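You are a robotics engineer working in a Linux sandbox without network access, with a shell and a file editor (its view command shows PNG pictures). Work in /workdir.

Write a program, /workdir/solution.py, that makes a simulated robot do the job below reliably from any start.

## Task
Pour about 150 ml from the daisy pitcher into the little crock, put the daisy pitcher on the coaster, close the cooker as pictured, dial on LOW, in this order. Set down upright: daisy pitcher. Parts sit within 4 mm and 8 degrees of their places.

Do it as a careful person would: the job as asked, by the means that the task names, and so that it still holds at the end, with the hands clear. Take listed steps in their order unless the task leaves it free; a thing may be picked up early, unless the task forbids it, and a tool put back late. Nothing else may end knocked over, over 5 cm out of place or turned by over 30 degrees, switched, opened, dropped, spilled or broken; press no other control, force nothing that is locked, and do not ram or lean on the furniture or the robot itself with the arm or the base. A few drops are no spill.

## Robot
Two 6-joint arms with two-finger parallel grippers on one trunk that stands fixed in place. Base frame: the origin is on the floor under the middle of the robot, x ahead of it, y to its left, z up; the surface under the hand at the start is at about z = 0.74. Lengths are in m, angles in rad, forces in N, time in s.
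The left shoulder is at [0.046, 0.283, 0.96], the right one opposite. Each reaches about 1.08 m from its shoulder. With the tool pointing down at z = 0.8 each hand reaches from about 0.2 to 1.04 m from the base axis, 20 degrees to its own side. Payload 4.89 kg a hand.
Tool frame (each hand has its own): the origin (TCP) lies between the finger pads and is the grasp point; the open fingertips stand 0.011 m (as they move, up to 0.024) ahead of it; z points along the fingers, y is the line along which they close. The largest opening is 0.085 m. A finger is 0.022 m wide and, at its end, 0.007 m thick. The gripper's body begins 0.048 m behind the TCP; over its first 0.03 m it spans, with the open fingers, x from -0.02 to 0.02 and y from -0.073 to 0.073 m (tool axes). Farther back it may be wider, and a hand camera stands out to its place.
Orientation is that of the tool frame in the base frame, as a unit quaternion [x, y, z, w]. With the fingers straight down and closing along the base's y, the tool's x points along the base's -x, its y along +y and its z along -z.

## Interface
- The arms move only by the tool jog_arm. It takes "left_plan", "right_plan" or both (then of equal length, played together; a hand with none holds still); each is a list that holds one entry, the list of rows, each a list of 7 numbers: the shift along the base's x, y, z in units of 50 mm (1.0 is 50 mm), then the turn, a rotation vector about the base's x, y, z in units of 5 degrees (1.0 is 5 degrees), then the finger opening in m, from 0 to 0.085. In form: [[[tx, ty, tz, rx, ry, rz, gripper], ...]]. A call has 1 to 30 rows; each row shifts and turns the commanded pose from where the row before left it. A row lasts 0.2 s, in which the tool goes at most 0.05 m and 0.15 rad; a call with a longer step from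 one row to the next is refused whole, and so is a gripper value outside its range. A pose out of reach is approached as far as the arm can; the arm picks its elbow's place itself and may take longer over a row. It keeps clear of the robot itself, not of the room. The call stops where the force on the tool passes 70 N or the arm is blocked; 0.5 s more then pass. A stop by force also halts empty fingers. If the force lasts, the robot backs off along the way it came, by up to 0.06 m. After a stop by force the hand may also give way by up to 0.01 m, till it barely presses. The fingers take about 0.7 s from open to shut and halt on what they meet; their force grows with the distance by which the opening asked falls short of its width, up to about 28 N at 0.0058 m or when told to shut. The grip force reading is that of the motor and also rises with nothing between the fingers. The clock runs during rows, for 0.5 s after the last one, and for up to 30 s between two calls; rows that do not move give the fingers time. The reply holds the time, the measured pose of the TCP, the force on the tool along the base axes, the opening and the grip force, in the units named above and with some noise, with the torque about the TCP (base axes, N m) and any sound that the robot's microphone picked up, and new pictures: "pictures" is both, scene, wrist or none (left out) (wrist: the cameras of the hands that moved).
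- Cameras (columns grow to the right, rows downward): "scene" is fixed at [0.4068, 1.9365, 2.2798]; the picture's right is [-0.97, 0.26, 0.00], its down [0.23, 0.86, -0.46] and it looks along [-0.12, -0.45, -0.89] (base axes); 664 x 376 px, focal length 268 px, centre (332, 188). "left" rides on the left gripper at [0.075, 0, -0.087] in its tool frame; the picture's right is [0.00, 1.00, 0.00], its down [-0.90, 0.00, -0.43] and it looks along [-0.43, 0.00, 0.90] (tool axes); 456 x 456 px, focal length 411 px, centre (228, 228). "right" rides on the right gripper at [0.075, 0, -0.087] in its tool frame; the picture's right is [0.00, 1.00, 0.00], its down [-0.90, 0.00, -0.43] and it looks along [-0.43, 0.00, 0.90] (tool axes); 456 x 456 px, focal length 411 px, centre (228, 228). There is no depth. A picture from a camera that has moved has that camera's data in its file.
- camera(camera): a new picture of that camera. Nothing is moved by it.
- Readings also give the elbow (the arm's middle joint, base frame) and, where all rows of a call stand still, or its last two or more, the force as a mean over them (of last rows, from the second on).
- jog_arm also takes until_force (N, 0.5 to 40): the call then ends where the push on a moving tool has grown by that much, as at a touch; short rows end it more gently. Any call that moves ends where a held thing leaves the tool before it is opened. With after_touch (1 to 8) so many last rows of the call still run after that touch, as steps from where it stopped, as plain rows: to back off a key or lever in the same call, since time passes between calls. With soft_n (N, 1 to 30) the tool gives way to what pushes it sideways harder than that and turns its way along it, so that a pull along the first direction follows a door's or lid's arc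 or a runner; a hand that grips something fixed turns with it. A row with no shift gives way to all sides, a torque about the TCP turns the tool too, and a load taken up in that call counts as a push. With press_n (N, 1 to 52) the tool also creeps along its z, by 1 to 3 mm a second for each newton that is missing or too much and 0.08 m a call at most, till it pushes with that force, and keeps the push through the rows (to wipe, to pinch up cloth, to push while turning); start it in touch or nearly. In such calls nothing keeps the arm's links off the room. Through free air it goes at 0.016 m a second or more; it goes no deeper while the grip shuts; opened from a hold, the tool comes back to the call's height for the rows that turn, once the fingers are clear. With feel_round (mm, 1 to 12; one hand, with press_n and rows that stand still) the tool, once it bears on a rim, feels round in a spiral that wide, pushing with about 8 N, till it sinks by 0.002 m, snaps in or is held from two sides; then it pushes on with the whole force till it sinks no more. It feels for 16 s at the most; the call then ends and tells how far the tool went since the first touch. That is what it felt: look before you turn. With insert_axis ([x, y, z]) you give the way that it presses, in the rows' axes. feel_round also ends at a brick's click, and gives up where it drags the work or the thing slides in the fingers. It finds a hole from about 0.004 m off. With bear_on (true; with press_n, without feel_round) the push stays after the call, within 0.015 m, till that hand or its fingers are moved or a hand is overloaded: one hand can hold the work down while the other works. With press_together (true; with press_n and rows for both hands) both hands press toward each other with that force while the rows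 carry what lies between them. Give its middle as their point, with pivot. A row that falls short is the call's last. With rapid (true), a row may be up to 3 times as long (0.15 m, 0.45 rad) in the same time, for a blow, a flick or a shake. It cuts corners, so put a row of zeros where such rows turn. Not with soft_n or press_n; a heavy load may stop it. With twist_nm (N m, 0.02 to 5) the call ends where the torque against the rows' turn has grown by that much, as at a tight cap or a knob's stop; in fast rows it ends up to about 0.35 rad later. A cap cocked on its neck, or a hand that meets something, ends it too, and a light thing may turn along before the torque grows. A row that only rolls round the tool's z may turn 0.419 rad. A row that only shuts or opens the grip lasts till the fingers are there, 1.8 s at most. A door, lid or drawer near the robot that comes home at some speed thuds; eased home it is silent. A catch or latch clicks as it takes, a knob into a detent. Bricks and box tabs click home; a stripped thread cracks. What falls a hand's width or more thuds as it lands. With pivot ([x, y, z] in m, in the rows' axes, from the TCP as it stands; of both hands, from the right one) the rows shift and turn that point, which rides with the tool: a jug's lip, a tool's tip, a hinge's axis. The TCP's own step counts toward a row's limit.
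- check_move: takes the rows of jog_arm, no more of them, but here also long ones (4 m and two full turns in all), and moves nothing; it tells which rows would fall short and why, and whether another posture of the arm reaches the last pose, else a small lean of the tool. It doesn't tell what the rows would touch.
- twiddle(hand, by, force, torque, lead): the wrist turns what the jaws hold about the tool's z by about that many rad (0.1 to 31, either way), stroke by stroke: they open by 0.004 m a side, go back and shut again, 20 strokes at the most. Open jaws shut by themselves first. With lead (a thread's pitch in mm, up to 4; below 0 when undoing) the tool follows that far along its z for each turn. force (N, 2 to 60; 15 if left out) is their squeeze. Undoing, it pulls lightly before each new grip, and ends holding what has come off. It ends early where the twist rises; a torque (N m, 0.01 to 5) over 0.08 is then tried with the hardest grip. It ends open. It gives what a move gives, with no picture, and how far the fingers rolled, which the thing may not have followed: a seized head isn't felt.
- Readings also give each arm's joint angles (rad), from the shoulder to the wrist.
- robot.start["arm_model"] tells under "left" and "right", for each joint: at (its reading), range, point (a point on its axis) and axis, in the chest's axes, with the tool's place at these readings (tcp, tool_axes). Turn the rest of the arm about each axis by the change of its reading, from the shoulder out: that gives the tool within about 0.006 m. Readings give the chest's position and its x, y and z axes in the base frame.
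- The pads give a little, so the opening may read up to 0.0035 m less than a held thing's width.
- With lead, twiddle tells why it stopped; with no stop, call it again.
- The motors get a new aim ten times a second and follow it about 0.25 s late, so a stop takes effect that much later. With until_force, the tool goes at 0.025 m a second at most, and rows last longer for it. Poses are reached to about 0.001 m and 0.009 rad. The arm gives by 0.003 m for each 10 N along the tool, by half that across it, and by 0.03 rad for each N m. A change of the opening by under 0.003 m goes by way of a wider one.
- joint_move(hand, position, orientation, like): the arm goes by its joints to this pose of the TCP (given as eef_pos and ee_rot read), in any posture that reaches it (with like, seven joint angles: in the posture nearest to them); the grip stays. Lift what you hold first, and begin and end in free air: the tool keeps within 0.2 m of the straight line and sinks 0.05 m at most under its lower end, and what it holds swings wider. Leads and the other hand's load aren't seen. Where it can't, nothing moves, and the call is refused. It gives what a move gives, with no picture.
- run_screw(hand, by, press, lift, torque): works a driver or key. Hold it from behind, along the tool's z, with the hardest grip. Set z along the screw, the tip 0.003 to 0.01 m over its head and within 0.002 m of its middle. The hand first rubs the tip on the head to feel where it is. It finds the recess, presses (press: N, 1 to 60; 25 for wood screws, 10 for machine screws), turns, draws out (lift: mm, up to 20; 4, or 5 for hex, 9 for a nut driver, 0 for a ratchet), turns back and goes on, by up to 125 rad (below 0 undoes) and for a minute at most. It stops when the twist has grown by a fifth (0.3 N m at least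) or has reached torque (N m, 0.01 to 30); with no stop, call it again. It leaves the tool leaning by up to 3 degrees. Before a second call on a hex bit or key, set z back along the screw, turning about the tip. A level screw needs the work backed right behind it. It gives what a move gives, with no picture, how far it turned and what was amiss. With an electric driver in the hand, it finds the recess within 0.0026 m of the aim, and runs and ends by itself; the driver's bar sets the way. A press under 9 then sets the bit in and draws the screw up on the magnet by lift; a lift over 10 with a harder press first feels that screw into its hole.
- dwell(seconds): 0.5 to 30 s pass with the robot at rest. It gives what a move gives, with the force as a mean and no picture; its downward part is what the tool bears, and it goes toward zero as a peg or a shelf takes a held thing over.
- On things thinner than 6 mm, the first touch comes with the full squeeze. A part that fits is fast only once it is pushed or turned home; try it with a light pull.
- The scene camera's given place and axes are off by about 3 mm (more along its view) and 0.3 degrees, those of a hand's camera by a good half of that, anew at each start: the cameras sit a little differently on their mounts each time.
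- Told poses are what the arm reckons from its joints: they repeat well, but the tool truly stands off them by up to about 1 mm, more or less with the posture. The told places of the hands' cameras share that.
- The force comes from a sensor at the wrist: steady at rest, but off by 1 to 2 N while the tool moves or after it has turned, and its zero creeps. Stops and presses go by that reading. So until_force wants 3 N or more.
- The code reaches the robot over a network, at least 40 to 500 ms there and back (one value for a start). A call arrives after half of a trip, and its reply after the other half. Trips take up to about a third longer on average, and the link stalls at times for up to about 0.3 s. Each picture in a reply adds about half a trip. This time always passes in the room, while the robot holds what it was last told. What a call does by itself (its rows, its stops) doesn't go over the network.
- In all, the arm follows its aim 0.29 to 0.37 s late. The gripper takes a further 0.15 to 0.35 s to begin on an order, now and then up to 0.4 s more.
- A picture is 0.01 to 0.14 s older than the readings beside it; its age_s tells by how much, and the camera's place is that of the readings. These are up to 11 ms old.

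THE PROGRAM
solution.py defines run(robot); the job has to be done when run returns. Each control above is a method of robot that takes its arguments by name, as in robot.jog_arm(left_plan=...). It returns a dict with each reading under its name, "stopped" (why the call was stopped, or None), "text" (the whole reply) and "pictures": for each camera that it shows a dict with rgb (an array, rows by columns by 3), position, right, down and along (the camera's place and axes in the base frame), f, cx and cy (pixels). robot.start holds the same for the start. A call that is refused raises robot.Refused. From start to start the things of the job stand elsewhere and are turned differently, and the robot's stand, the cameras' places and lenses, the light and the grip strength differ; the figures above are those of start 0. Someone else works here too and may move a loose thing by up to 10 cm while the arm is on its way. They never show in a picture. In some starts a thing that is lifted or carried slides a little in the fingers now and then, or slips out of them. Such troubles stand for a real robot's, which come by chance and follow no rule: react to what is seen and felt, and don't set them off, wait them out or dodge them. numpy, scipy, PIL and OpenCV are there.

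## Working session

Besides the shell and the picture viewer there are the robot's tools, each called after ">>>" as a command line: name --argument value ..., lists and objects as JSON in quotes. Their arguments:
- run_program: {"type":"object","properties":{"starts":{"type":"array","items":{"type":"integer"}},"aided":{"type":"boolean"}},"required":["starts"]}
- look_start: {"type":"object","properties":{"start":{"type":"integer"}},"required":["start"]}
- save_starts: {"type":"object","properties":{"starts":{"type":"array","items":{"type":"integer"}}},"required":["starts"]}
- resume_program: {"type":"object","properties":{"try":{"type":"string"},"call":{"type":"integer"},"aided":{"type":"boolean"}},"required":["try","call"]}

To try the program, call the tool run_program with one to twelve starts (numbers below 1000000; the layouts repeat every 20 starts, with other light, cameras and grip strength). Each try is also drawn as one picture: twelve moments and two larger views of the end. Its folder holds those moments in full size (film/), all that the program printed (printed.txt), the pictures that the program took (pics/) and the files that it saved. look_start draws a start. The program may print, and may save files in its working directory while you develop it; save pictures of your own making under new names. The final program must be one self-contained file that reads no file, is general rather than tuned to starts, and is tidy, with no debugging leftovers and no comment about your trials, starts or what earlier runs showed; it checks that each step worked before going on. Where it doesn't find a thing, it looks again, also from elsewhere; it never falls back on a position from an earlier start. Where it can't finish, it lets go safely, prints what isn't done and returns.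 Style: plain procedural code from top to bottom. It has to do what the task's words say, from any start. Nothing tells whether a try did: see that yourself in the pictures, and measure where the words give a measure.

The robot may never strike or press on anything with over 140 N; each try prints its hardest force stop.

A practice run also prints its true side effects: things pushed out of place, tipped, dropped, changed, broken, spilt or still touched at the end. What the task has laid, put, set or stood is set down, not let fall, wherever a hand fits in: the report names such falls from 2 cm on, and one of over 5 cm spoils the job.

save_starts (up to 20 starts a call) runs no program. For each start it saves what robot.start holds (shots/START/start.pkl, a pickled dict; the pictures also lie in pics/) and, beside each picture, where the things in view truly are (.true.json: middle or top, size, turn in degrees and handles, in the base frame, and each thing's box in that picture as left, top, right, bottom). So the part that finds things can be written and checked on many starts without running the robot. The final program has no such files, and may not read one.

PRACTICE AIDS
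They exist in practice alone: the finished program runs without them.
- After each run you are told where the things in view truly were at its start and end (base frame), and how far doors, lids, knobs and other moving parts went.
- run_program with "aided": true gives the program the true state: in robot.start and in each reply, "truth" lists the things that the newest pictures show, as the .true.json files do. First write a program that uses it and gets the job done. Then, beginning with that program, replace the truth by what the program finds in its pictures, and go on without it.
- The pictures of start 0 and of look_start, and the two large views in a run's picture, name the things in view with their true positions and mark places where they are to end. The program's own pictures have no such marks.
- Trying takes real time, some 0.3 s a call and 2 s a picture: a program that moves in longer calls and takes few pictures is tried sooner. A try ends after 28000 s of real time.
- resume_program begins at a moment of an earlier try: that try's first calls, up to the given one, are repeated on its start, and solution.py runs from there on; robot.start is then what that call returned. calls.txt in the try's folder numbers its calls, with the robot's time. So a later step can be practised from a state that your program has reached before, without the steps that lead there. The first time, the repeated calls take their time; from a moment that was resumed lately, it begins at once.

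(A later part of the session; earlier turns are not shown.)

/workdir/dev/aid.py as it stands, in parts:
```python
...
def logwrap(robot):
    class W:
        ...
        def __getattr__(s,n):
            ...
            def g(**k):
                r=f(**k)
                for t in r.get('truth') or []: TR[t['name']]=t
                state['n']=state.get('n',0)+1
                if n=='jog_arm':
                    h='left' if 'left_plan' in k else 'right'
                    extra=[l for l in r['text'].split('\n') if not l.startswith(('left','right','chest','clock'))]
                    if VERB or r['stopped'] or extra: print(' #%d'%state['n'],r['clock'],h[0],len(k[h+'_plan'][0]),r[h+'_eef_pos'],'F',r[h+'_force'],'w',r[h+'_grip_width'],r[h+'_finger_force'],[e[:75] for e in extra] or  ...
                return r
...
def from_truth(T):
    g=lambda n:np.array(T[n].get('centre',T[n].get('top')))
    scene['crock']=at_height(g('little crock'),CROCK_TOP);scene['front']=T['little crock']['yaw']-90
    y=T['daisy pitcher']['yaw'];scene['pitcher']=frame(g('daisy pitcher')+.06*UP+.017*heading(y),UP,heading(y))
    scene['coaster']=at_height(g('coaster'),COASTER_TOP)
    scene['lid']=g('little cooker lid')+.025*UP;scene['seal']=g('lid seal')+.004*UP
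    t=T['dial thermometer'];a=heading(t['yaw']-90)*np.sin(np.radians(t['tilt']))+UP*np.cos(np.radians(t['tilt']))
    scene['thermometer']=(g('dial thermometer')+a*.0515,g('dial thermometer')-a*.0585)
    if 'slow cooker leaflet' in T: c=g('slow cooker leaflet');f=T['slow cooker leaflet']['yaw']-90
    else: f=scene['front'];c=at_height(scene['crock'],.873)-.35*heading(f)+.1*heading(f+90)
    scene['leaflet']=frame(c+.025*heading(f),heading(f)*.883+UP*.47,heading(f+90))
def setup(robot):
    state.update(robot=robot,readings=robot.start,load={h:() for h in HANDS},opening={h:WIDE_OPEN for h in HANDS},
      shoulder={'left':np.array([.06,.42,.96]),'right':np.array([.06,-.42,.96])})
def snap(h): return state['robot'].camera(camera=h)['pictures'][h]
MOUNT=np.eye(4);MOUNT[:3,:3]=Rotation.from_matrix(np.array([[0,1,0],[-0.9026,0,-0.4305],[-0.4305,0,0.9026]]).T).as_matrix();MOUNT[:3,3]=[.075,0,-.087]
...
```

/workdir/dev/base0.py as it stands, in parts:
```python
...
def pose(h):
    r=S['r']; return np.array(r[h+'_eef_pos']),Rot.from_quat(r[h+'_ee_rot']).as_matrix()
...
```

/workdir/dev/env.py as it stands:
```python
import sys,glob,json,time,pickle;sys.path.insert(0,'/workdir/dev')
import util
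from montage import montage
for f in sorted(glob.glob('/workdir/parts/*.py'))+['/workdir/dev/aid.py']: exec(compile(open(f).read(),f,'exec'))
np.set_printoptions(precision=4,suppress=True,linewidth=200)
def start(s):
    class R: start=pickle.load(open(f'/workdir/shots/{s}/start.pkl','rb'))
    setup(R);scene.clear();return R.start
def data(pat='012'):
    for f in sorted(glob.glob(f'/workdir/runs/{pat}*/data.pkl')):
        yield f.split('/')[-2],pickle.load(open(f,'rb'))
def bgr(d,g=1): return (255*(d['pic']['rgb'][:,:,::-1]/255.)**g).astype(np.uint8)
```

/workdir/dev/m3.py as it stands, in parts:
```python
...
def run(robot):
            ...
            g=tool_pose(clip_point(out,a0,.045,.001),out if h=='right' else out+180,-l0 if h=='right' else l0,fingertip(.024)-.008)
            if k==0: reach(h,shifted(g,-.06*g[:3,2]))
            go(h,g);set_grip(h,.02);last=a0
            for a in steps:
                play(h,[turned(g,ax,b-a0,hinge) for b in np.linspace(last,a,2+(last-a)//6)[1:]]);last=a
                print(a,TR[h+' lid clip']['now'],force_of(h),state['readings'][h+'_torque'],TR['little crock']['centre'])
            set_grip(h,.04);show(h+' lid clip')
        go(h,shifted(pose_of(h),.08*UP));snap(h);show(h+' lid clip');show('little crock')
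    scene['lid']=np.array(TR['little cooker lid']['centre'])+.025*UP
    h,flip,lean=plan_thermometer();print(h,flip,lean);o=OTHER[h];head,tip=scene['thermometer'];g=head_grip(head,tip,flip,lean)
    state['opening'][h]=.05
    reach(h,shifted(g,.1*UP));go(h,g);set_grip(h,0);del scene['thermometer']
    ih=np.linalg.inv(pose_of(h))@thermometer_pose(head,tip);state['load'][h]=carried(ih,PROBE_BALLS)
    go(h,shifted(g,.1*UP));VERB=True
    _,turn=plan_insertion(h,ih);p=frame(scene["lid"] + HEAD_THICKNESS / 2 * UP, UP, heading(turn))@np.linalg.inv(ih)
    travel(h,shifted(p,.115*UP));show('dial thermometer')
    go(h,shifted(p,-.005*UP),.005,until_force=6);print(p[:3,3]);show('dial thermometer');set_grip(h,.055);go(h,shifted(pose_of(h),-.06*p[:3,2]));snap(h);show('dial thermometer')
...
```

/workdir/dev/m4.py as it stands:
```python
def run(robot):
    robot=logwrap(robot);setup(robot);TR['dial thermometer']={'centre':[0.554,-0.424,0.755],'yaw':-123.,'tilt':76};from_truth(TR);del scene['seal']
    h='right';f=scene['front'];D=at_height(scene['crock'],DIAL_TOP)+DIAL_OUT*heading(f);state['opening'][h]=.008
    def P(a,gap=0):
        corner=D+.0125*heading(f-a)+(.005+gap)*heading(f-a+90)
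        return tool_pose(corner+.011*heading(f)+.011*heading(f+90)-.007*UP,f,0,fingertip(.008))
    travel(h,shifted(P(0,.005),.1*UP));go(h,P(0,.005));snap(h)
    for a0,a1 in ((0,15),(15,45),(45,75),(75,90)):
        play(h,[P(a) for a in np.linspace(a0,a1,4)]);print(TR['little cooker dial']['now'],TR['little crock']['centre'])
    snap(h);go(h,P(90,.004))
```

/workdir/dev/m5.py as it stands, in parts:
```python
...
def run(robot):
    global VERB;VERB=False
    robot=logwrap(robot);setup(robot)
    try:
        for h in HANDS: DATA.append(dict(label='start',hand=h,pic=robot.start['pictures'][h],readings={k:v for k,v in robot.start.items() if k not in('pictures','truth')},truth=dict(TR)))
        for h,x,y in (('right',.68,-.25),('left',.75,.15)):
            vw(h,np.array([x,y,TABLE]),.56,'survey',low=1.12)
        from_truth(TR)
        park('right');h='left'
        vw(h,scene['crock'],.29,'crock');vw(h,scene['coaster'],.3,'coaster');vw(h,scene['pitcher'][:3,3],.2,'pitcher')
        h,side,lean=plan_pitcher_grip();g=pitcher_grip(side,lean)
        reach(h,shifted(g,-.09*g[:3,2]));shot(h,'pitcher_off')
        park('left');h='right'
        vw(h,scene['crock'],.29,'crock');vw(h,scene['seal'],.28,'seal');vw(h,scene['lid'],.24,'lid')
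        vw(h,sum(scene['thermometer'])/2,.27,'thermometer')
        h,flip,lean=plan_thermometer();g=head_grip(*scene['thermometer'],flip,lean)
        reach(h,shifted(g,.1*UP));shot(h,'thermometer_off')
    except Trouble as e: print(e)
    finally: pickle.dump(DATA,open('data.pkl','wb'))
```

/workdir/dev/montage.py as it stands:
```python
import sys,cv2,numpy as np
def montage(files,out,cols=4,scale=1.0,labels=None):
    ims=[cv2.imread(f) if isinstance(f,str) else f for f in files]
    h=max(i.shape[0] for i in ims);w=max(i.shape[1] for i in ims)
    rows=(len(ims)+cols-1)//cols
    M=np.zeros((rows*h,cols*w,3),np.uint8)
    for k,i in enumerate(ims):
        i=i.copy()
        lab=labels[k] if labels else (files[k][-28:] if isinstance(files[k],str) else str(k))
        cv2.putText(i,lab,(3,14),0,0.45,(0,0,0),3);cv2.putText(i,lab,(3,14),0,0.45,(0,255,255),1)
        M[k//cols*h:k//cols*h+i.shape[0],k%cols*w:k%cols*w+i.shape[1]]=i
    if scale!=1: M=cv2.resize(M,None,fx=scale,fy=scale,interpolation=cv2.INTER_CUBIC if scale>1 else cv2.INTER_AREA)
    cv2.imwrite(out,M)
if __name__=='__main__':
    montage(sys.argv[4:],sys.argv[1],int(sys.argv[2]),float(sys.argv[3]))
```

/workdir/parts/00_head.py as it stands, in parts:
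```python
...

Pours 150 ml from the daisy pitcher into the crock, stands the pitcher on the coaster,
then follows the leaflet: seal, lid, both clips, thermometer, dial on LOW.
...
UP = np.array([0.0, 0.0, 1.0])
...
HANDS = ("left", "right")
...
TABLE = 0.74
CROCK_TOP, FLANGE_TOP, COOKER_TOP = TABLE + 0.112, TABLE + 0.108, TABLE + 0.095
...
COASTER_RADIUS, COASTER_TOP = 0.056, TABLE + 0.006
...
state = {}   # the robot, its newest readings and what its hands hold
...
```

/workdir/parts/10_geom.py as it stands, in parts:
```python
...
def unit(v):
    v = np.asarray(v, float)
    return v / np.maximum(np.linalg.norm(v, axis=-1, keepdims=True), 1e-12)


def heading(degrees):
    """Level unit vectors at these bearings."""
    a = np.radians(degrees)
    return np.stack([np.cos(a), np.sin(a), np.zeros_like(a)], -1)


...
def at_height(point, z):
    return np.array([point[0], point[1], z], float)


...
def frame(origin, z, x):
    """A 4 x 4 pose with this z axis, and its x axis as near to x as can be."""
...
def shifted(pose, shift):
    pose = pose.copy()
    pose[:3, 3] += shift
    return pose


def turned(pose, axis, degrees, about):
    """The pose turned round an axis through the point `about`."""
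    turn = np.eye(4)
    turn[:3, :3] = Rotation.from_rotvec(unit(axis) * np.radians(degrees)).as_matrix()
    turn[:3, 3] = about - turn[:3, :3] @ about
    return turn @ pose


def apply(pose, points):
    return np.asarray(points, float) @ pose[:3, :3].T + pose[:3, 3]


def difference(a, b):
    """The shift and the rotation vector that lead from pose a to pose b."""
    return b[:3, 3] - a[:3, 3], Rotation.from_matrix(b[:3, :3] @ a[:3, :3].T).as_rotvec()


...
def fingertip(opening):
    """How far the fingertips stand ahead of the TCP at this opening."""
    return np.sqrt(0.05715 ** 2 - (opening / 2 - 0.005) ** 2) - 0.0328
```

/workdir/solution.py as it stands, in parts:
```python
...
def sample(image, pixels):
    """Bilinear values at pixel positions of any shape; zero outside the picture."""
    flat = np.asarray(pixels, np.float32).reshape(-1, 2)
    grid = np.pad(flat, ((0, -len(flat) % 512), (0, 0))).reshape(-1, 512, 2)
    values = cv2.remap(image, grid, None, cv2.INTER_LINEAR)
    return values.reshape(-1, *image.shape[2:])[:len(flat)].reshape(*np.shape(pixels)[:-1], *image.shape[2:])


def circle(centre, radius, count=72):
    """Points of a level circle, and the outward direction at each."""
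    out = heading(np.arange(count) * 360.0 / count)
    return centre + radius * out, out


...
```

View /workdir/view/a.png

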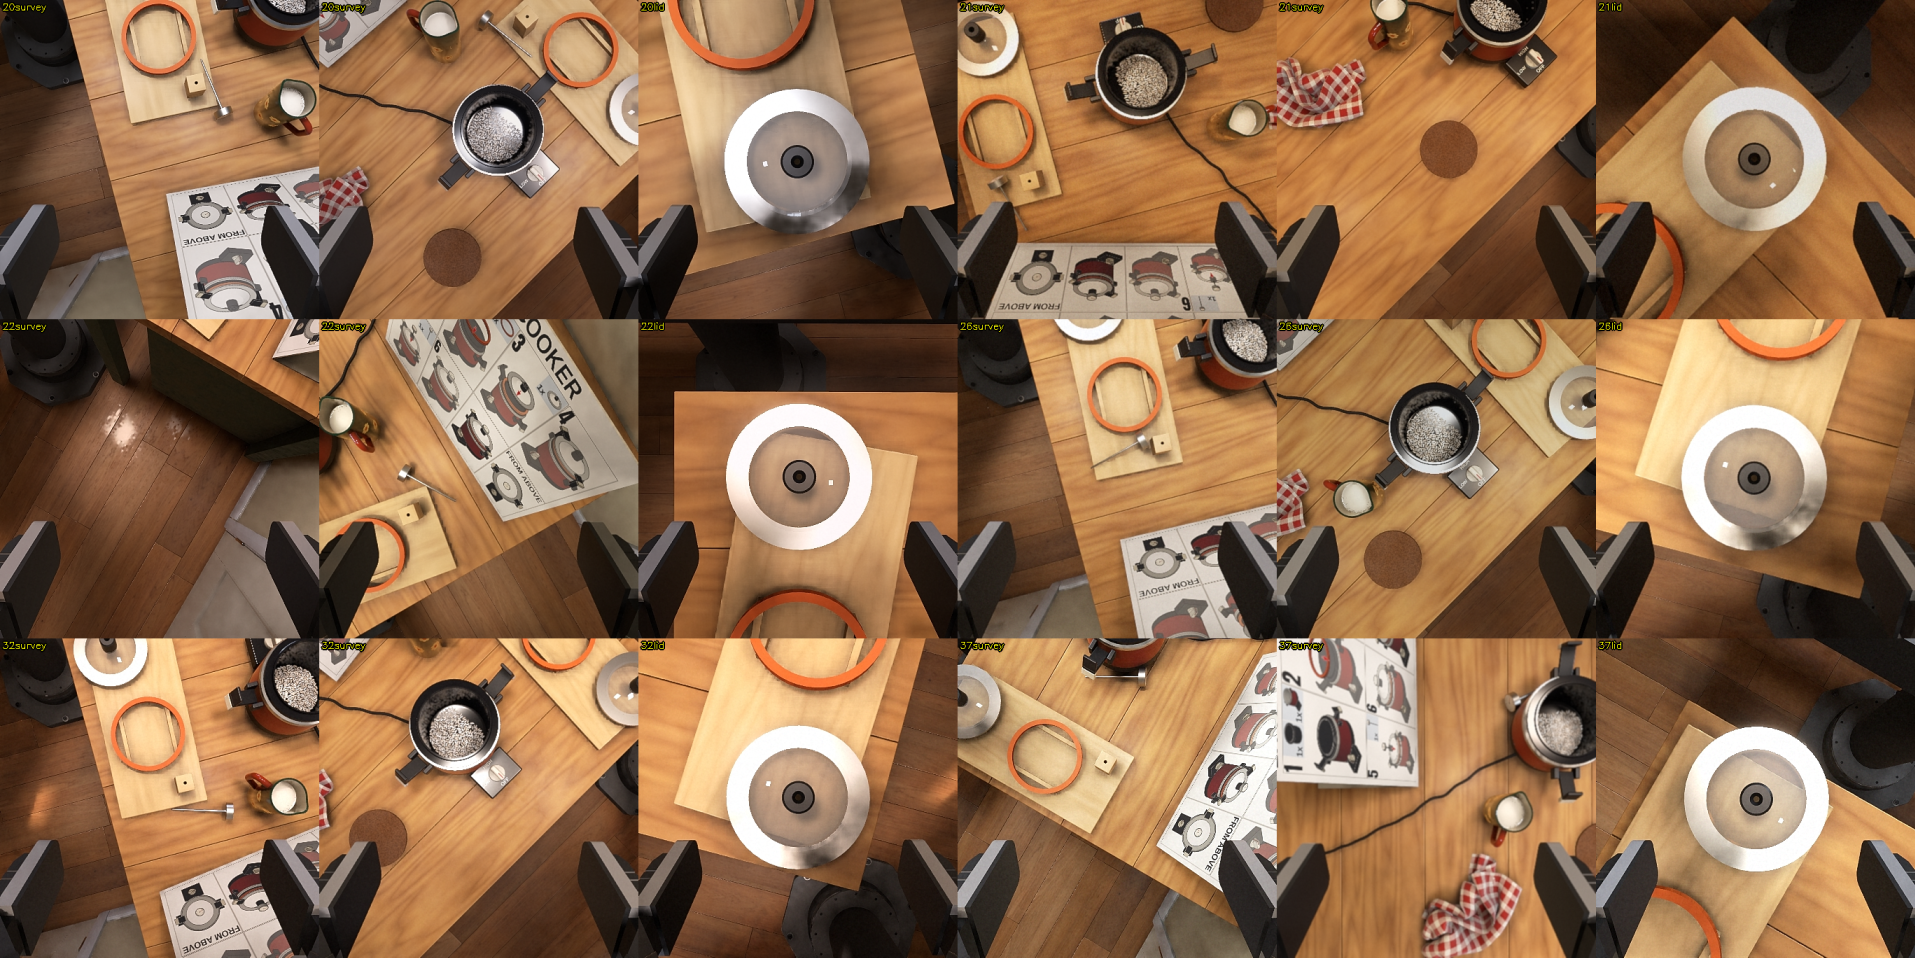

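```bash
cd /workdir && cp -r parts parts_old && cat > parts/40_vision.py <<'E'
# ---------------------------------------------------------------- matching outlines to pictures
# An outline is an array of edge points of a thing, in the thing's own frame. Each row holds the
# point, the outward direction there, and how the inside differs from the outside: weights for
# red, green and blue (as multiples of the table's colour) and for a difference of any kind.

LIGHT = np.array([3.0, 2.0, 0.0, 0.0])
DARK = -LIGHT
GREY = np.array([-3.0, 0.0, 3.0, 0.0])
RED = np.array([12.0, -12.0, 0.0, 0.0])
UNLIKE = np.array([0.0, 0.0, 0.0, 3.0])


def ring(radius, z, tint, count=48, span=360.0, middle=0.0):
    out = heading(middle + span * ((np.arange(count) + 0.5) / count - 0.5))
    return np.hstack([radius * out + z * UP, out, np.tile(tint, (count, 1))])


def edge(a, b, out, tint, count=6):
    return np.hstack([np.linspace(a, b, count), np.tile([*out, *tint], (count, 1))])


def both_sides(*parts):
    half = np.vstack(parts)
    return np.vstack([half, half * [1, -1, 1, 1, -1, 1, 1, 1, 1, 1]])


def placed(pose, outline):
    return np.hstack([apply(pose, outline[:, :3]), outline[:, 3:6] @ pose[:3, :3].T, outline[:, 6:]])


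def eye(view):
    return view["camera"][:3, 3]


def project(view, points):
    local = (points - eye(view)) @ view["camera"][:3, :3]
    return view["centre"] + view["f"] * local[..., :2] / np.maximum(local[..., 2:], 1e-3)


def on_level(view, pixels, z):
    flat = (np.asarray(pixels, float) - view["centre"]) / view["f"]
    rays = np.concatenate([flat, np.ones_like(flat[..., :1])], -1) @ view["camera"][:3, :3].T
    return eye(view) + rays * (z - eye(view)[2]) / np.minimum(rays[..., 2:], -0.05)


def sample(image, pixels):
    """Bilinear values at pixel positions of any shape; zero outside the picture."""
    flat = np.asarray(pixels, np.float32).reshape(-1, 2)
    grid = np.pad(flat, ((0, -len(flat) % 512), (0, 0))).reshape(-1, 512, 2)
    values = cv2.remap(image, grid, None, cv2.INTER_LINEAR)
    return values.reshape(-1, *image.shape[2:])[:len(flat)].reshape(*np.shape(pixels)[:-1], *image.shape[2:])


def contrasts(view, outline, poses, blur):
    """For each pose and edge point: how well the picture shows that edge (-1 to 1), and whether it is in sight."""
    turns, places = np.swapaxes(poses[:, :3, :3], 1, 2), poses[:, None, :3, 3]
    points = outline[:, :3] @ turns + places
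    pixels = project(view, points)
    step = blur * unit(project(view, points + 1e-3 * outline[:, 3:6] @ turns) - pixels)
    inside, outside = sample(view["colours"], pixels - step), sample(view["colours"], pixels + step)
    change = (inside - outside)[..., :3]
    seen = inside[..., 3] * outside[..., 3] > 0.99
    return seen * np.tanh((change * outline[:, 6:9]).sum(-1) + outline[:, 9] * np.abs(change).max(-1)), seen


def match(views, outline, poses, blur=2.0):
    """How well (up to 1) the pictures show the outline at each pose; what is out of sight counts a little."""
    poses = np.reshape(poses, (-1, 4, 4))
    parts = [contrasts(view, outline, poses, blur) for view in views]
    return np.mean([(value + 0.2 * ~seen).mean(1) for value, seen in parts], 0)


def refine(views, outline, pose, spread, axes=None, blur=4.0, rounds=14):
    """The nearby pose that matches best. It may shift along and turn round the axes of the frame
    `axes` (its own, if None) by about `spread`: three lengths and three angles."""
    axes = pose if axes is None else axes
    scale = np.array([*spread[:3], *np.radians(spread[3:])])
    chance = np.random.default_rng(0)

    def poses_at(steps):
        moves = np.tile(np.eye(4), (len(steps), 1, 1))
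        moves[:, :3, 3] = (steps * scale)[:, :3]
        moves[:, :3, :3] = Rotation.from_rotvec((steps * scale)[:, 3:]).as_matrix()
        return axes @ moves @ np.linalg.inv(axes) @ pose

    middle, scatter = np.zeros(6), np.diag(scale > 0).astype(float)
    for width in np.maximum(blur * 0.8 ** np.arange(rounds), 1.0):
        steps = chance.multivariate_normal(middle, scatter, 200)
        merit = match(views, outline, poses_at(steps), width) - 0.002 * (steps ** 2).sum(1)
        best = steps[np.argsort(-merit)[:20]]
        scatter = 0.3 * scatter + 0.7 * (best - middle).T @ (best - middle) / len(best)
        middle = best.mean(0)
    return poses_at(middle[None])[0]


def view_of(reply, hand):
    """A hand camera's picture: its colours as multiples of the wood's, and a mask that leaves out the fingers."""
    picture = reply["pictures"][hand]
    camera = frame(np.zeros(3), picture["along"], np.array(picture["right"]))
    tool = camera @ np.linalg.inv(MOUNT)
    tool[:3, 3] = reply[hand + "_eef_pos"]
    rgb = cv2.GaussianBlur(np.asarray(picture["rgb"], np.float32), (0, 0), 0.7)
    warm = rgb[rgb[..., 0] >= np.minimum(1.4, (rgb[..., 0] / (rgb[..., 2] + 1)).max()) * rgb[..., 2]]
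    wood = np.median(warm[warm[:, 0] >= np.median(warm[:, 0])], 0) + 10
    view = {"camera": tool @ state["mount"][hand], "tool": tool, "f": picture["f"],
            "centre": np.array([picture["cx"], picture["cy"]]) - 0.5}
    free = np.ones(rgb.shape[:2], np.float32)
    half, tip = reply[hand + "_grip_width"] / 2, fingertip(reply[hand + "_grip_width"])
    for side in (1, -1):
        corners = [(x, side * (half + y), tip + z) for x in (-0.013, 0.013)
                   for y, z in ((-0.001, 0.002), (0.009, 0.002), (-0.001, -0.05), (0.034, -0.05))]
        hull = cv2.convexHull(np.int32(project(view, apply(tool, corners))))
        cv2.fillConvexPoly(free, hull, 0.0)
    view["colours"] = np.dstack([rgb / wood, free]).astype(np.float32)
    return view


E
python3 - <<'E'
p='/workdir/dev/aid.py';s=open(p).read()
s=s.replace("state.update(robot=robot,","state.update(mount={h:MOUNT for h in HANDS},robot=robot,")
open(p,'w').write(s)
E
cat >> dev/env.py <<'E'
def reply(d): return dict(d['readings'],pictures={d['hand']:d['pic']})
def draw(view,items,scale=1,gain=150):
    im=np.clip(view['colours'][...,2::-1]*np.array([.5,.75,1.1])*gain,0,255);im=(im*(.6+.4*view['colours'][...,3:])).astype(np.uint8)
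    im=cv2.resize(im,None,fx=scale,fy=scale,interpolation=cv2.INTER_CUBIC)
    for o,p in items:
        c,seen=contrasts(view,o,p[None],2.0)
        for q,v,s in zip(project(view,apply(p,o[:,:3])),c[0],seen[0]):
            if np.abs(q).max()<2000: cv2.circle(im,tuple(int(x) for x in (q+.5)*scale),1,(255,0,0) if not s else (0,255,0) if v>.5 else (0,255,255) if v>.2 else (255,0,255),-1)
    return im
E
cat > /tmp/p.py <<'E'
exec(open('/workdir/dev/env.py').read())
def fingers(w,P):
    h,t=w/2,fingertip(w)
    return both_sides(edge((-P[0],h,t-.034),(-P[0],h,t-.008),(-1,-.5,0),DARK,10),
      edge((-.005,h,t+P[1]),(.006,h,t+P[1]),(0,-1,0),DARK,8),
      edge((P[2],h+.001,t),(P[2],h+.006,t),(1,0,0),DARK,8),
      edge((.011,h+P[3],t-.003),(.011,h+P[3],t-.007),(0,1,0),DARK,3))
P=[.011,0,.0100,.0075]
ims=[];res=[];out=[]
for n,D in data():
  for h in HANDS:
    start(0);vs=[view_of(reply(d),h) for d in D if d['hand']==h][:4]
    for v in vs: v['camera']=MOUNT;v['colours'][...,3]=1
    o=fingers(D[0]['readings'][h+'_grip_width'],P);t=time.time()
    p=refine(vs,o,np.eye(4),(.0015,.0015,.002,.2,.2,.2),MOUNT,8,20)
    a,b=difference(MOUNT,np.linalg.inv(p)@MOUNT);out.append([*a*1000,*np.degrees(b)])
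    print(n,h,np.round(out[-1],2),match(vs,o,p).round(2),round(time.time()-t,2),[np.round(1000*(refine([v],o,np.eye(4),(.0015,.0015,.002,.2,.2,.2),MOUNT,8,20)-p)[:3,3],1) for v in vs[:3]])
    ims.append(draw(vs[1],[(o,p)],3)[820:])
cv2.imwrite('view/a.png',np.vstack(ims[:2]))
E
python3 /tmp/p.py
```

```text
012_start20 left [ 0.32  2.11  1.05  0.07  0.44 -0.23] [0.78] 0.18 [array([-0.8,  0.3,  0.3]), array([0.1, 0. , 0. ]), array([-0.1, -0. ,  0. ])]
012_start20 right [-0.64 -0.4   1.43  0.1   0.53 -0.2 ] [0.71] 0.18 [array([ 0.1, -0. , -0.1]), array([-1.5,  0.4,  0.4]), array([-0.1,  0. ,  0. ])]
012_start21 left [ 1.55 -0.51 -1.32  0.06  0.4  -0.03] [0.72] 0.18 [array([ 0.1, -0.3, -1.1]), array([ 0.2, -0.1,  0.2]), array([-0.2,  0. ,  0.1])]
012_start21 right [-0.14  0.6  -1.54  0.06  0.44  0.06] [0.79] 0.17 [array([ 0.3, -0.4,  0.8]), array([-0. ,  0.1,  0. ]), array([ 0., -0., -0.])]
012_start22 left [-0.5   0.24 -0.95 -0.02  0.56 -0.09] [0.88] 0.16 [array([ 0., -0.,  0.]), array([-0.3, -0.2,  0.1]), array([ 0. ,  0. , -0.1])]
012_start22 right [-2.86 -1.32  2.73  0.09  0.41 -0.04] [0.66] 0.18 [array([ 0. , -0.1,  0. ]), array([-0.9,  0.4,  0.5]), array([-0.1, -0. ,  0. ])]
012_start26 left [ 0.8  -1.02  0.79  0.08  0.41 -0.01] [0.68] 0.17 [array([-0.9,  0.3,  0.7]), array([ 0.2, -0.2,  0.3]), array([-0.1,  0. ,  0. ])]
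012_start26 right [-1.37  0.13  0.75 -0.03  0.43 -0.02] [0.74] 0.2 [array([-0. , -0.1,  0.1]), array([-0.9,  0.4,  0.5]), array([ 0. , -0. , -0.2])]
012_start32 left [ 0.55 -0.08 -1.82  0.09  0.48  0.03] [0.75] 0.17 [array([ 0. , -0. , -0.1]), array([0.6, 0. , 0.8]), array([-0.1,  0. , -0. ])]
012_start32 right [ 0.29 -1.08 -2.22 -0.1   0.42  0.03] [0.72] 0.18 [array([-0. , -0. , -0.1]), array([0.2, 0.1, 0.5]), array([-0.1, -0. , -0. ])]
012_start37 left [-1.6   2.1   2.55 -0.13  0.46  0.21] [0.86] 0.17 [array([-0. , -0.1,  0. ]), array([-0.,  0.,  0.]), array([0.1, 0. , 0. ])]
012_start37 right [-0.6  -1.07 -0.54  0.05  0.25 -0.25] [0.72] 0.17 [array([-0.2, -0.1, -0.1]), array([ 0.1,  0.1, -0. ]), array([ 0., -0.,  0.])]
```

View /workdir/view/a.png

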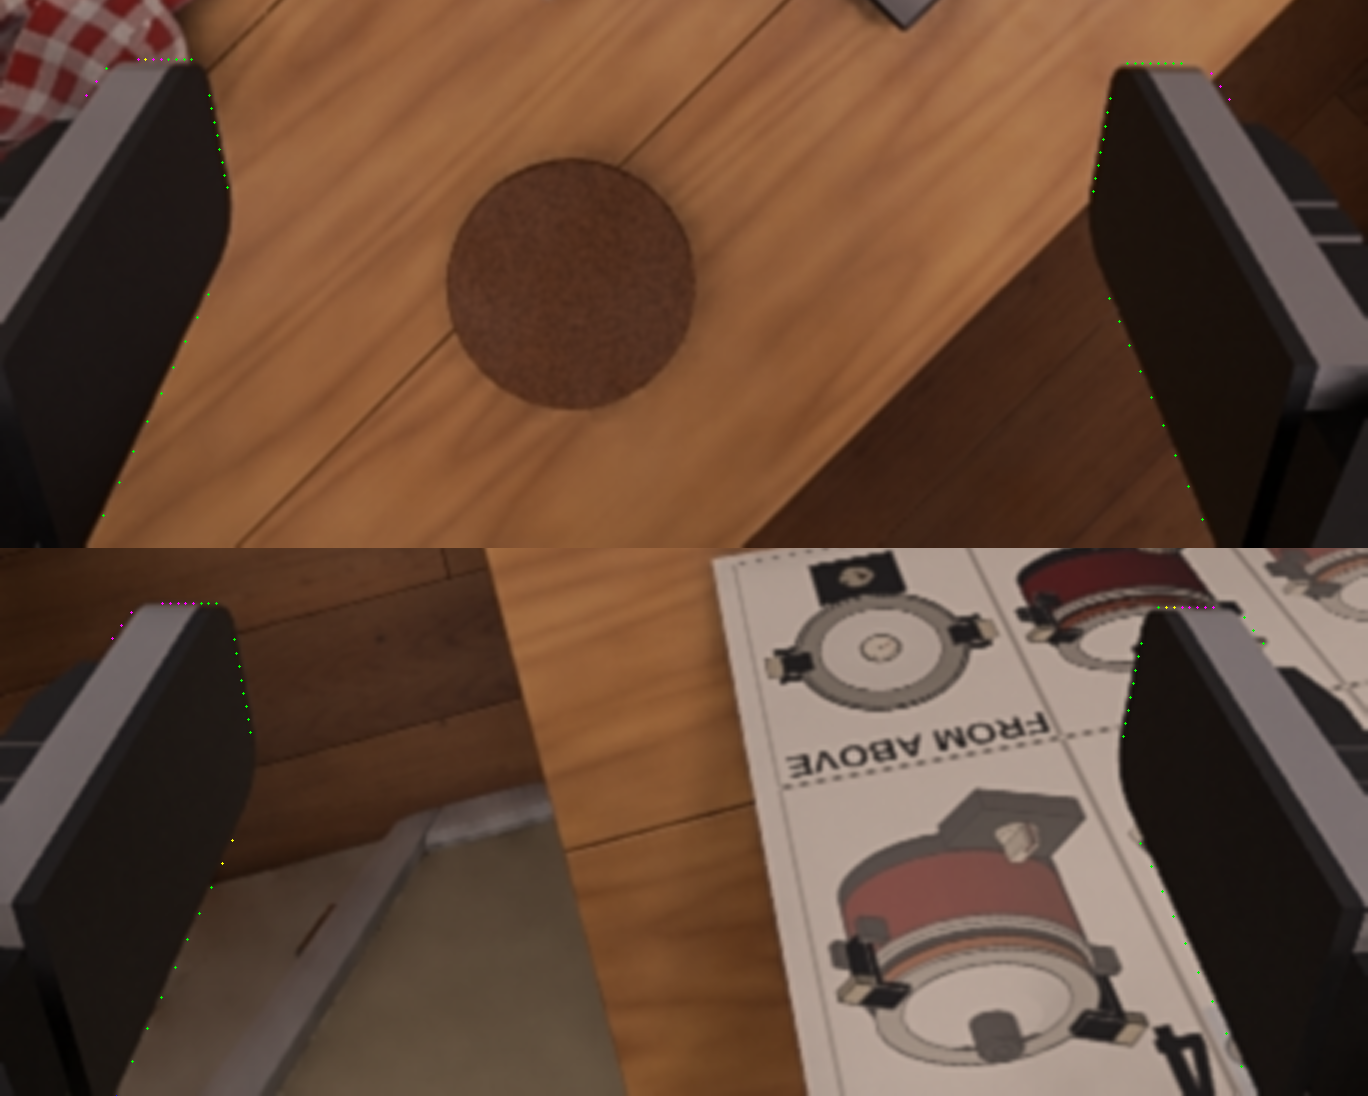

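>>> save_starts --starts '[100,101,102,103,104,105,106,107,108,109,110,111,112,113,114,115,116,117,118,119]'

```text
shots/100: start.pkl, pics/000_scene.true.json, pics/000_right.true.json, pics/000_left.true.json
shots/101: start.pkl, pics/000_scene.true.json, pics/000_right.true.json, pics/000_left.true.json
shots/102: start.pkl, pics/000_scene.true.json, pics/000_right.true.json, pics/000_left.true.json
shots/103: start.pkl, pics/000_scene.true.json, pics/000_right.true.json, pics/000_left.true.json
shots/104: start.pkl, pics/000_scene.true.json, pics/000_right.true.json, pics/000_left.true.json
shots/105: start.pkl, pics/000_scene.true.json, pics/000_right.true.json, pics/000_left.true.json
shots/106: start.pkl, pics/000_scene.true.json, pics/000_right.true.json, pics/000_left.true.json
shots/107: start.pkl, pics/000_scene.true.json, pics/000_right.true.json, pics/000_left.true.json
shots/108: start.pkl, pics/000_scene.true.json, pics/000_right.true.json, pics/000_left.true.json
shots/109: start.pkl, pics/000_scene.true.json, pics/000_right.true.json, pics/000_left.true.json
shots/110: start.pkl, pics/000_scene.true.json, pics/000_right.true.json, pics/000_left.true.json
shots/111: start.pkl, pics/000_scene.true.json, pics/000_right.true.json, pics/000_left.true.json
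shots/112: start.pkl, pics/000_scene.true.json, pics/000_right.true.json, pics/000_left.true.json
shots/113: start.pkl, pics/000_scene.true.json, pics/000_right.true.json, pics/000_left.true.json
shots/114: start.pkl, pics/000_scene.true.json, pics/000_right.true.json, pics/000_left.true.json
shots/115: start.pkl, pics/000_scene.true.json, pics/000_right.true.json, pics/000_left.true.json
shots/116: start.pkl, pics/000_scene.true.json, pics/000_right.true.json, pics/000_left.true.json
shots/117: start.pkl, pics/000_scene.true.json, pics/000_right.true.json, pics/000_left.true.json
shots/118: start.pkl, pics/000_scene.true.json, pics/000_right.true.json, pics/000_left.true.json
shots/119: start.pkl, pics/000_scene.true.json, pics/000_right.true.json, pics/000_left.true.json
```

```bash
cd /workdir && cat > /tmp/p.py <<'E'
exec(open('/workdir/dev/env.py').read())
def fingers(w,P):
    h,t=w/2+P[6],fingertip(w)
    return both_sides(edge((-P[0],h,t-.034),(-P[0],h,t-.008),(-1,-.5,0),DARK,10),
      edge((-.005,h,t+P[1]),(.005,h,t+P[1]),(0,-1,0),DARK,10),
      edge((P[2],h+.001,t),(P[2],h+.006,t),(1,0,0),UNLIKE,10),
      edge((.011,h+P[3],t-.007),(.011,h+P[3],t-.025),(0,1,0),UNLIKE,8),
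      edge((.011,h+P[4],t-.007),(.011,h+P[4],t-.034),(0,1,0),DARK,10))
P=np.array([.011,0,.0100,.0075,.0013,0,0])
sets=[]
for n,D in data():
  for h in HANDS:
    start(0);sets.append(([view_of(reply(d),h) for d in D if d['hand']==h][:4],D[0]['readings'][h+'_grip_width']))
for s in [*range(20),*range(100,120)]:
    S=start(s)
    for h in HANDS: sets.append(([view_of(S,h)],S[h+'_grip_width']))
for vs,w in sets:
    for v in vs: v['camera']=MOUNT;v['colours'][...,3]=1
for it in range(4):
    r=.02 if it<3 else .15
    ps=[refine(vs,fingers(.0852,P),np.eye(4),(.0015,.0015,.002,r,r,r),MOUNT,8,20) for vs,w in sets]
    out=np.array([np.concatenate(difference(MOUNT,np.linalg.inv(p)@MOUNT))*np.repeat([1000,57.3],3) for p in ps])
    print(P*1000,out.mean(0).round(2),out.std(0).round(2),np.percentile([match(vs,fingers(.0852,P),p,1.)[0] for (vs,w),p in zip(sets,ps)],[0,10,50]))
    ps=[shifted(p,out.mean(0)[:3]/1000) for p in ps]
    for k in range(5):
        ds=np.linspace(-.0015,.0015,31)
        sc=[sum(match(vs,fingers(.0852,P+d*(np.arange(7)==k)),p,1.)[0] for (vs,w),p in zip(sets,ps)) for d in ds]
        P[k]+=ds[np.argmax(sc)]
print(out[:12].round(2))
for vs,w in sets[:6]:
    print([np.round(1000*refine([v],fingers(.0852,P),np.eye(4),(.0015,.0015,.002,0,0,.15),MOUNT,8,20)[:3,3],1) for v in vs])
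E
time python3 /tmp/p.py
```

```text
[11.   0.  10.   7.5  1.3  0.   0. ] [ 0.   -0.14  0.03 -0.    0.    0.  ] [1.22 1.11 1.8  0.01 0.   0.01] [0.4428 0.5125 0.5881]
[10.7  0.6  9.6  6.7  1.5  0.   0. ] [-0.03 -0.16  0.15  0.    0.   -0.  ] [1.2  1.1  1.92 0.   0.   0.01] [0.5236 0.705  0.8003]
[10.7  0.8  9.5  6.7  1.6  0.   0. ] [ 0.01 -0.16  0.09  0.    0.   -0.  ] [1.2  1.1  1.88 0.   0.   0.  ] [0.5404 0.7002 0.8088]
[10.7  0.8  9.4  6.7  1.6  0.   0. ] [ 0.01 -0.14 -0.01  0.   -0.    0.01] [1.19 1.06 1.86 0.07 0.04 0.08] [0.5501 0.709  0.8131]
[[ 0.69  2.24  1.41  0.12  0.05 -0.2 ]
 [-0.31 -0.38  2.07  0.1   0.04 -0.17]
 [ 1.92 -0.45 -0.8   0.04 -0.01  0.02]
 [ 0.29  0.46 -1.03 -0.03 -0.    0.04]
 [ 0.05  0.4  -0.23  0.05  0.01 -0.05]
 [-2.42 -1.26  3.1   0.05 -0.    0.03]
 [ 1.03 -1.07  1.36  0.02  0.03 -0.  ]
 [-1.12  0.21  1.67 -0.01 -0.02  0.01]
 [ 0.92 -0.25 -0.99  0.05  0.01 -0.04]
 [ 0.48 -0.85 -1.43 -0.07 -0.01  0.15]
 [-1.37  1.91  3.16 -0.14  0.02  0.11]
 [-0.43 -0.63  0.19  0.05 -0.02  0.03]]
[array([-0.7, -2.3, -1.4]), array([-0.7, -2.4, -1.7]), array([-0.8, -2.3, -1.4]), array([-0.8, -2.3, -1.5])]
[array([ 0.3,  0.3, -2. ]), array([ 0.3,  0.3, -1.9]), array([ 0.3,  0.3, -2.1]), array([ 0.3,  0.3, -2.1])]
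[array([-1.9,  0.5,  0.8]), array([-1.9,  0.5,  0.8]), array([-1.9,  0.6,  0.8]), array([-1.9,  0.5,  0.8])]
[array([-0.3, -0.5,  1.3]), array([-0.3, -0.4,  1. ]), array([-0.3, -0.5,  1. ]), array([-0.3, -0.5,  1. ])]
[array([-0.1, -0.4,  0.2]), array([-0. , -0.4,  0.2]), array([-0.1, -0.4,  0.4]), array([-0.1, -0.4,  0.4])]
[array([ 2.5,  1.4, -3.2]), array([ 2.4,  1.4, -3.1]), array([ 2.4,  1.4, -3.1]), array([ 2.4,  1.4, -3.1])]
real	0m59.201s
user	0m58.466s
sys	0m0.708s
```

```bash
cd /workdir && cat >> parts/40_vision.py <<'E'
def calibrate(hand, replies):
    """Learn how the camera sits on its mount from where it sees the open fingers."""
    half, tip = 0.0426, fingertip(0.0852)
    pads = both_sides(edge((-0.0107, half, tip - 0.034), (-0.0107, half, tip - 0.008), (-1, -0.5, 0), DARK, 10),
                      edge((-0.005, half, tip + 0.0008), (0.005, half, tip + 0.0008), (0, -1, 0), DARK, 10),
                      edge((0.0094, half + 0.001, tip), (0.0094, half + 0.006, tip), (1, 0, 0), UNLIKE, 10),
                      edge((0.011, half + 0.0067, tip - 0.007), (0.011, half + 0.0067, tip - 0.025), (0, 1, 0), UNLIKE, 8),
                      edge((0.011, half + 0.0016, tip - 0.007), (0.011, half + 0.0016, tip - 0.034), (0, 1, 0), DARK, 10))
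    views = [dict(view_of(reply, hand), camera=MOUNT) for reply in replies]
    for view in views:
        view["colours"][..., 3] = 1
    seen = refine(views, pads, np.eye(4), (0.0016, 0.0016, 0.0025, 0.15, 0.15, 0.15), MOUNT, 10, 22)
    if match(views, pads, seen)[0] > 0.5:
        state["mount"][hand] = np.linalg.inv(seen) @ MOUNT


E
cat >> dev/env.py <<'E'
def cal(D):
    start(0)
    for h in HANDS: calibrate(h,[reply(d) for d in D if d['hand']==h][:2])
def tposes(T):
    g=lambda n:np.array(T[n].get('centre',T[n].get('top')));Y=lambda n:T[n]['yaw'];o={}
    if 'little crock' in T:o['cooker']=frame(at_height(g('little crock'),CROCK_TOP),UP,heading(Y('little crock')-90))
    if 'daisy pitcher' in T:y=Y('daisy pitcher');o['pitcher']=frame(g('daisy pitcher')+.06*UP+.0135*heading(y),UP,heading(y))
    if 'coaster' in T:o['coaster']=shifted(np.eye(4),at_height(g('coaster'),COASTER_TOP))
    if 'little cooker lid' in T:o['lid']=shifted(np.eye(4),g('little cooker lid')+.025*UP)
    if 'lid seal' in T:o['seal']=shifted(np.eye(4),g('lid seal')+.004*UP)
    if 'dial thermometer' in T:
        t=T['dial thermometer'];a=heading(t['yaw']-90)*np.sin(np.radians(t.get('tilt',0)))+UP*np.cos(np.radians(t.get('tilt',0)))
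        y=heading(t['yaw']+180.);o['thermometer']=frame(g('dial thermometer')+a*.0515,np.cross(-a,y),-a)
    if 'slow cooker leaflet' in T:o['leaflet']=frame(at_height(g('slow cooker leaflet'),TABLE),UP,heading(Y('slow cooker leaflet')-90))
    if 'drying board' in T:o['board']=frame(at_height(g('drying board'),.795),UP,heading(Y('drying board')-90))
    return o
def rect(v,P,z,ur,vr,res=.25,grid=10,ax=(0,1,2)):
    c=v['camera'];p=dict(position=c[:3,3],right=c[:3,0],down=c[:3,1],along=c[:3,2],f=v['f'],cx=228,cy=228,rgb=np.clip(v['colours'][...,:3]*[200,140,80],0,255).astype(np.uint8))
    return util.rect(p,P[:3,3]+z*P[:3,ax[2]],P[:3,ax[0]],P[:3,ax[1]],ur,vr,res,grid,.7)
def tile(ims,path='/workdir/view/a.png',W=1800):
    rows=[[]]
    for i in ims:
        if sum(j.shape[1] for j in rows[-1])+i.shape[1]>W: rows.append([])
        rows[-1].append(i)
    rows=[np.hstack([np.pad(i,((0,max(j.shape[0] for j in r)-i.shape[0]),(0,0),(0,0))) for i in r]) for r in rows]
    w=max(r.shape[1] for r in rows);cv2.imwrite(path,np.vstack([np.pad(r,((0,0),(0,w-r.shape[1]),(0,0))) for r in rows]))
E
cat > /tmp/p.py <<'E'
exec(open('/workdir/dev/env.py').read())
ims=[]
for n,D in data('012_start22'):
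    cal(D);T=tposes(D[-1]['truth']);V={d['label']:view_of(reply(d),d['hand']) for d in D}
    ims+=[rect(V['crock'],T['cooker'],-.084,(70,150),(-50,50)),rect(V['crock'],T['cooker'],-.066,(70,150),(-50,50)),rect(V['crock'],T['cooker'],-.012,(-40,40),(50,150)),rect(V['pitcher'],T['pitcher'],0,(-70,50),(-40,40),.2),
      rect(V['lid'],T['lid'],-.04,(-80,20),(-40,40),.2),rect(V['thermometer'],T['thermometer'],0,(-20,120),(-30,30),.15),rect(V['thermometer'],T['board'],0,(-190,-110),(-80,10)),
      rect(V['survey'],T['leaflet'],0,(-100,200),(-300,300),1.2,50),rect(V['survey'],turned(T['leaflet'],T['leaflet'][:3,1],62,apply(T['leaflet'],[.09,0,0])),0,(-250,150),(-300,300),1.2,50)]
tile(ims)
E
python3 /tmp/p.py
```

```text
(no output)
```

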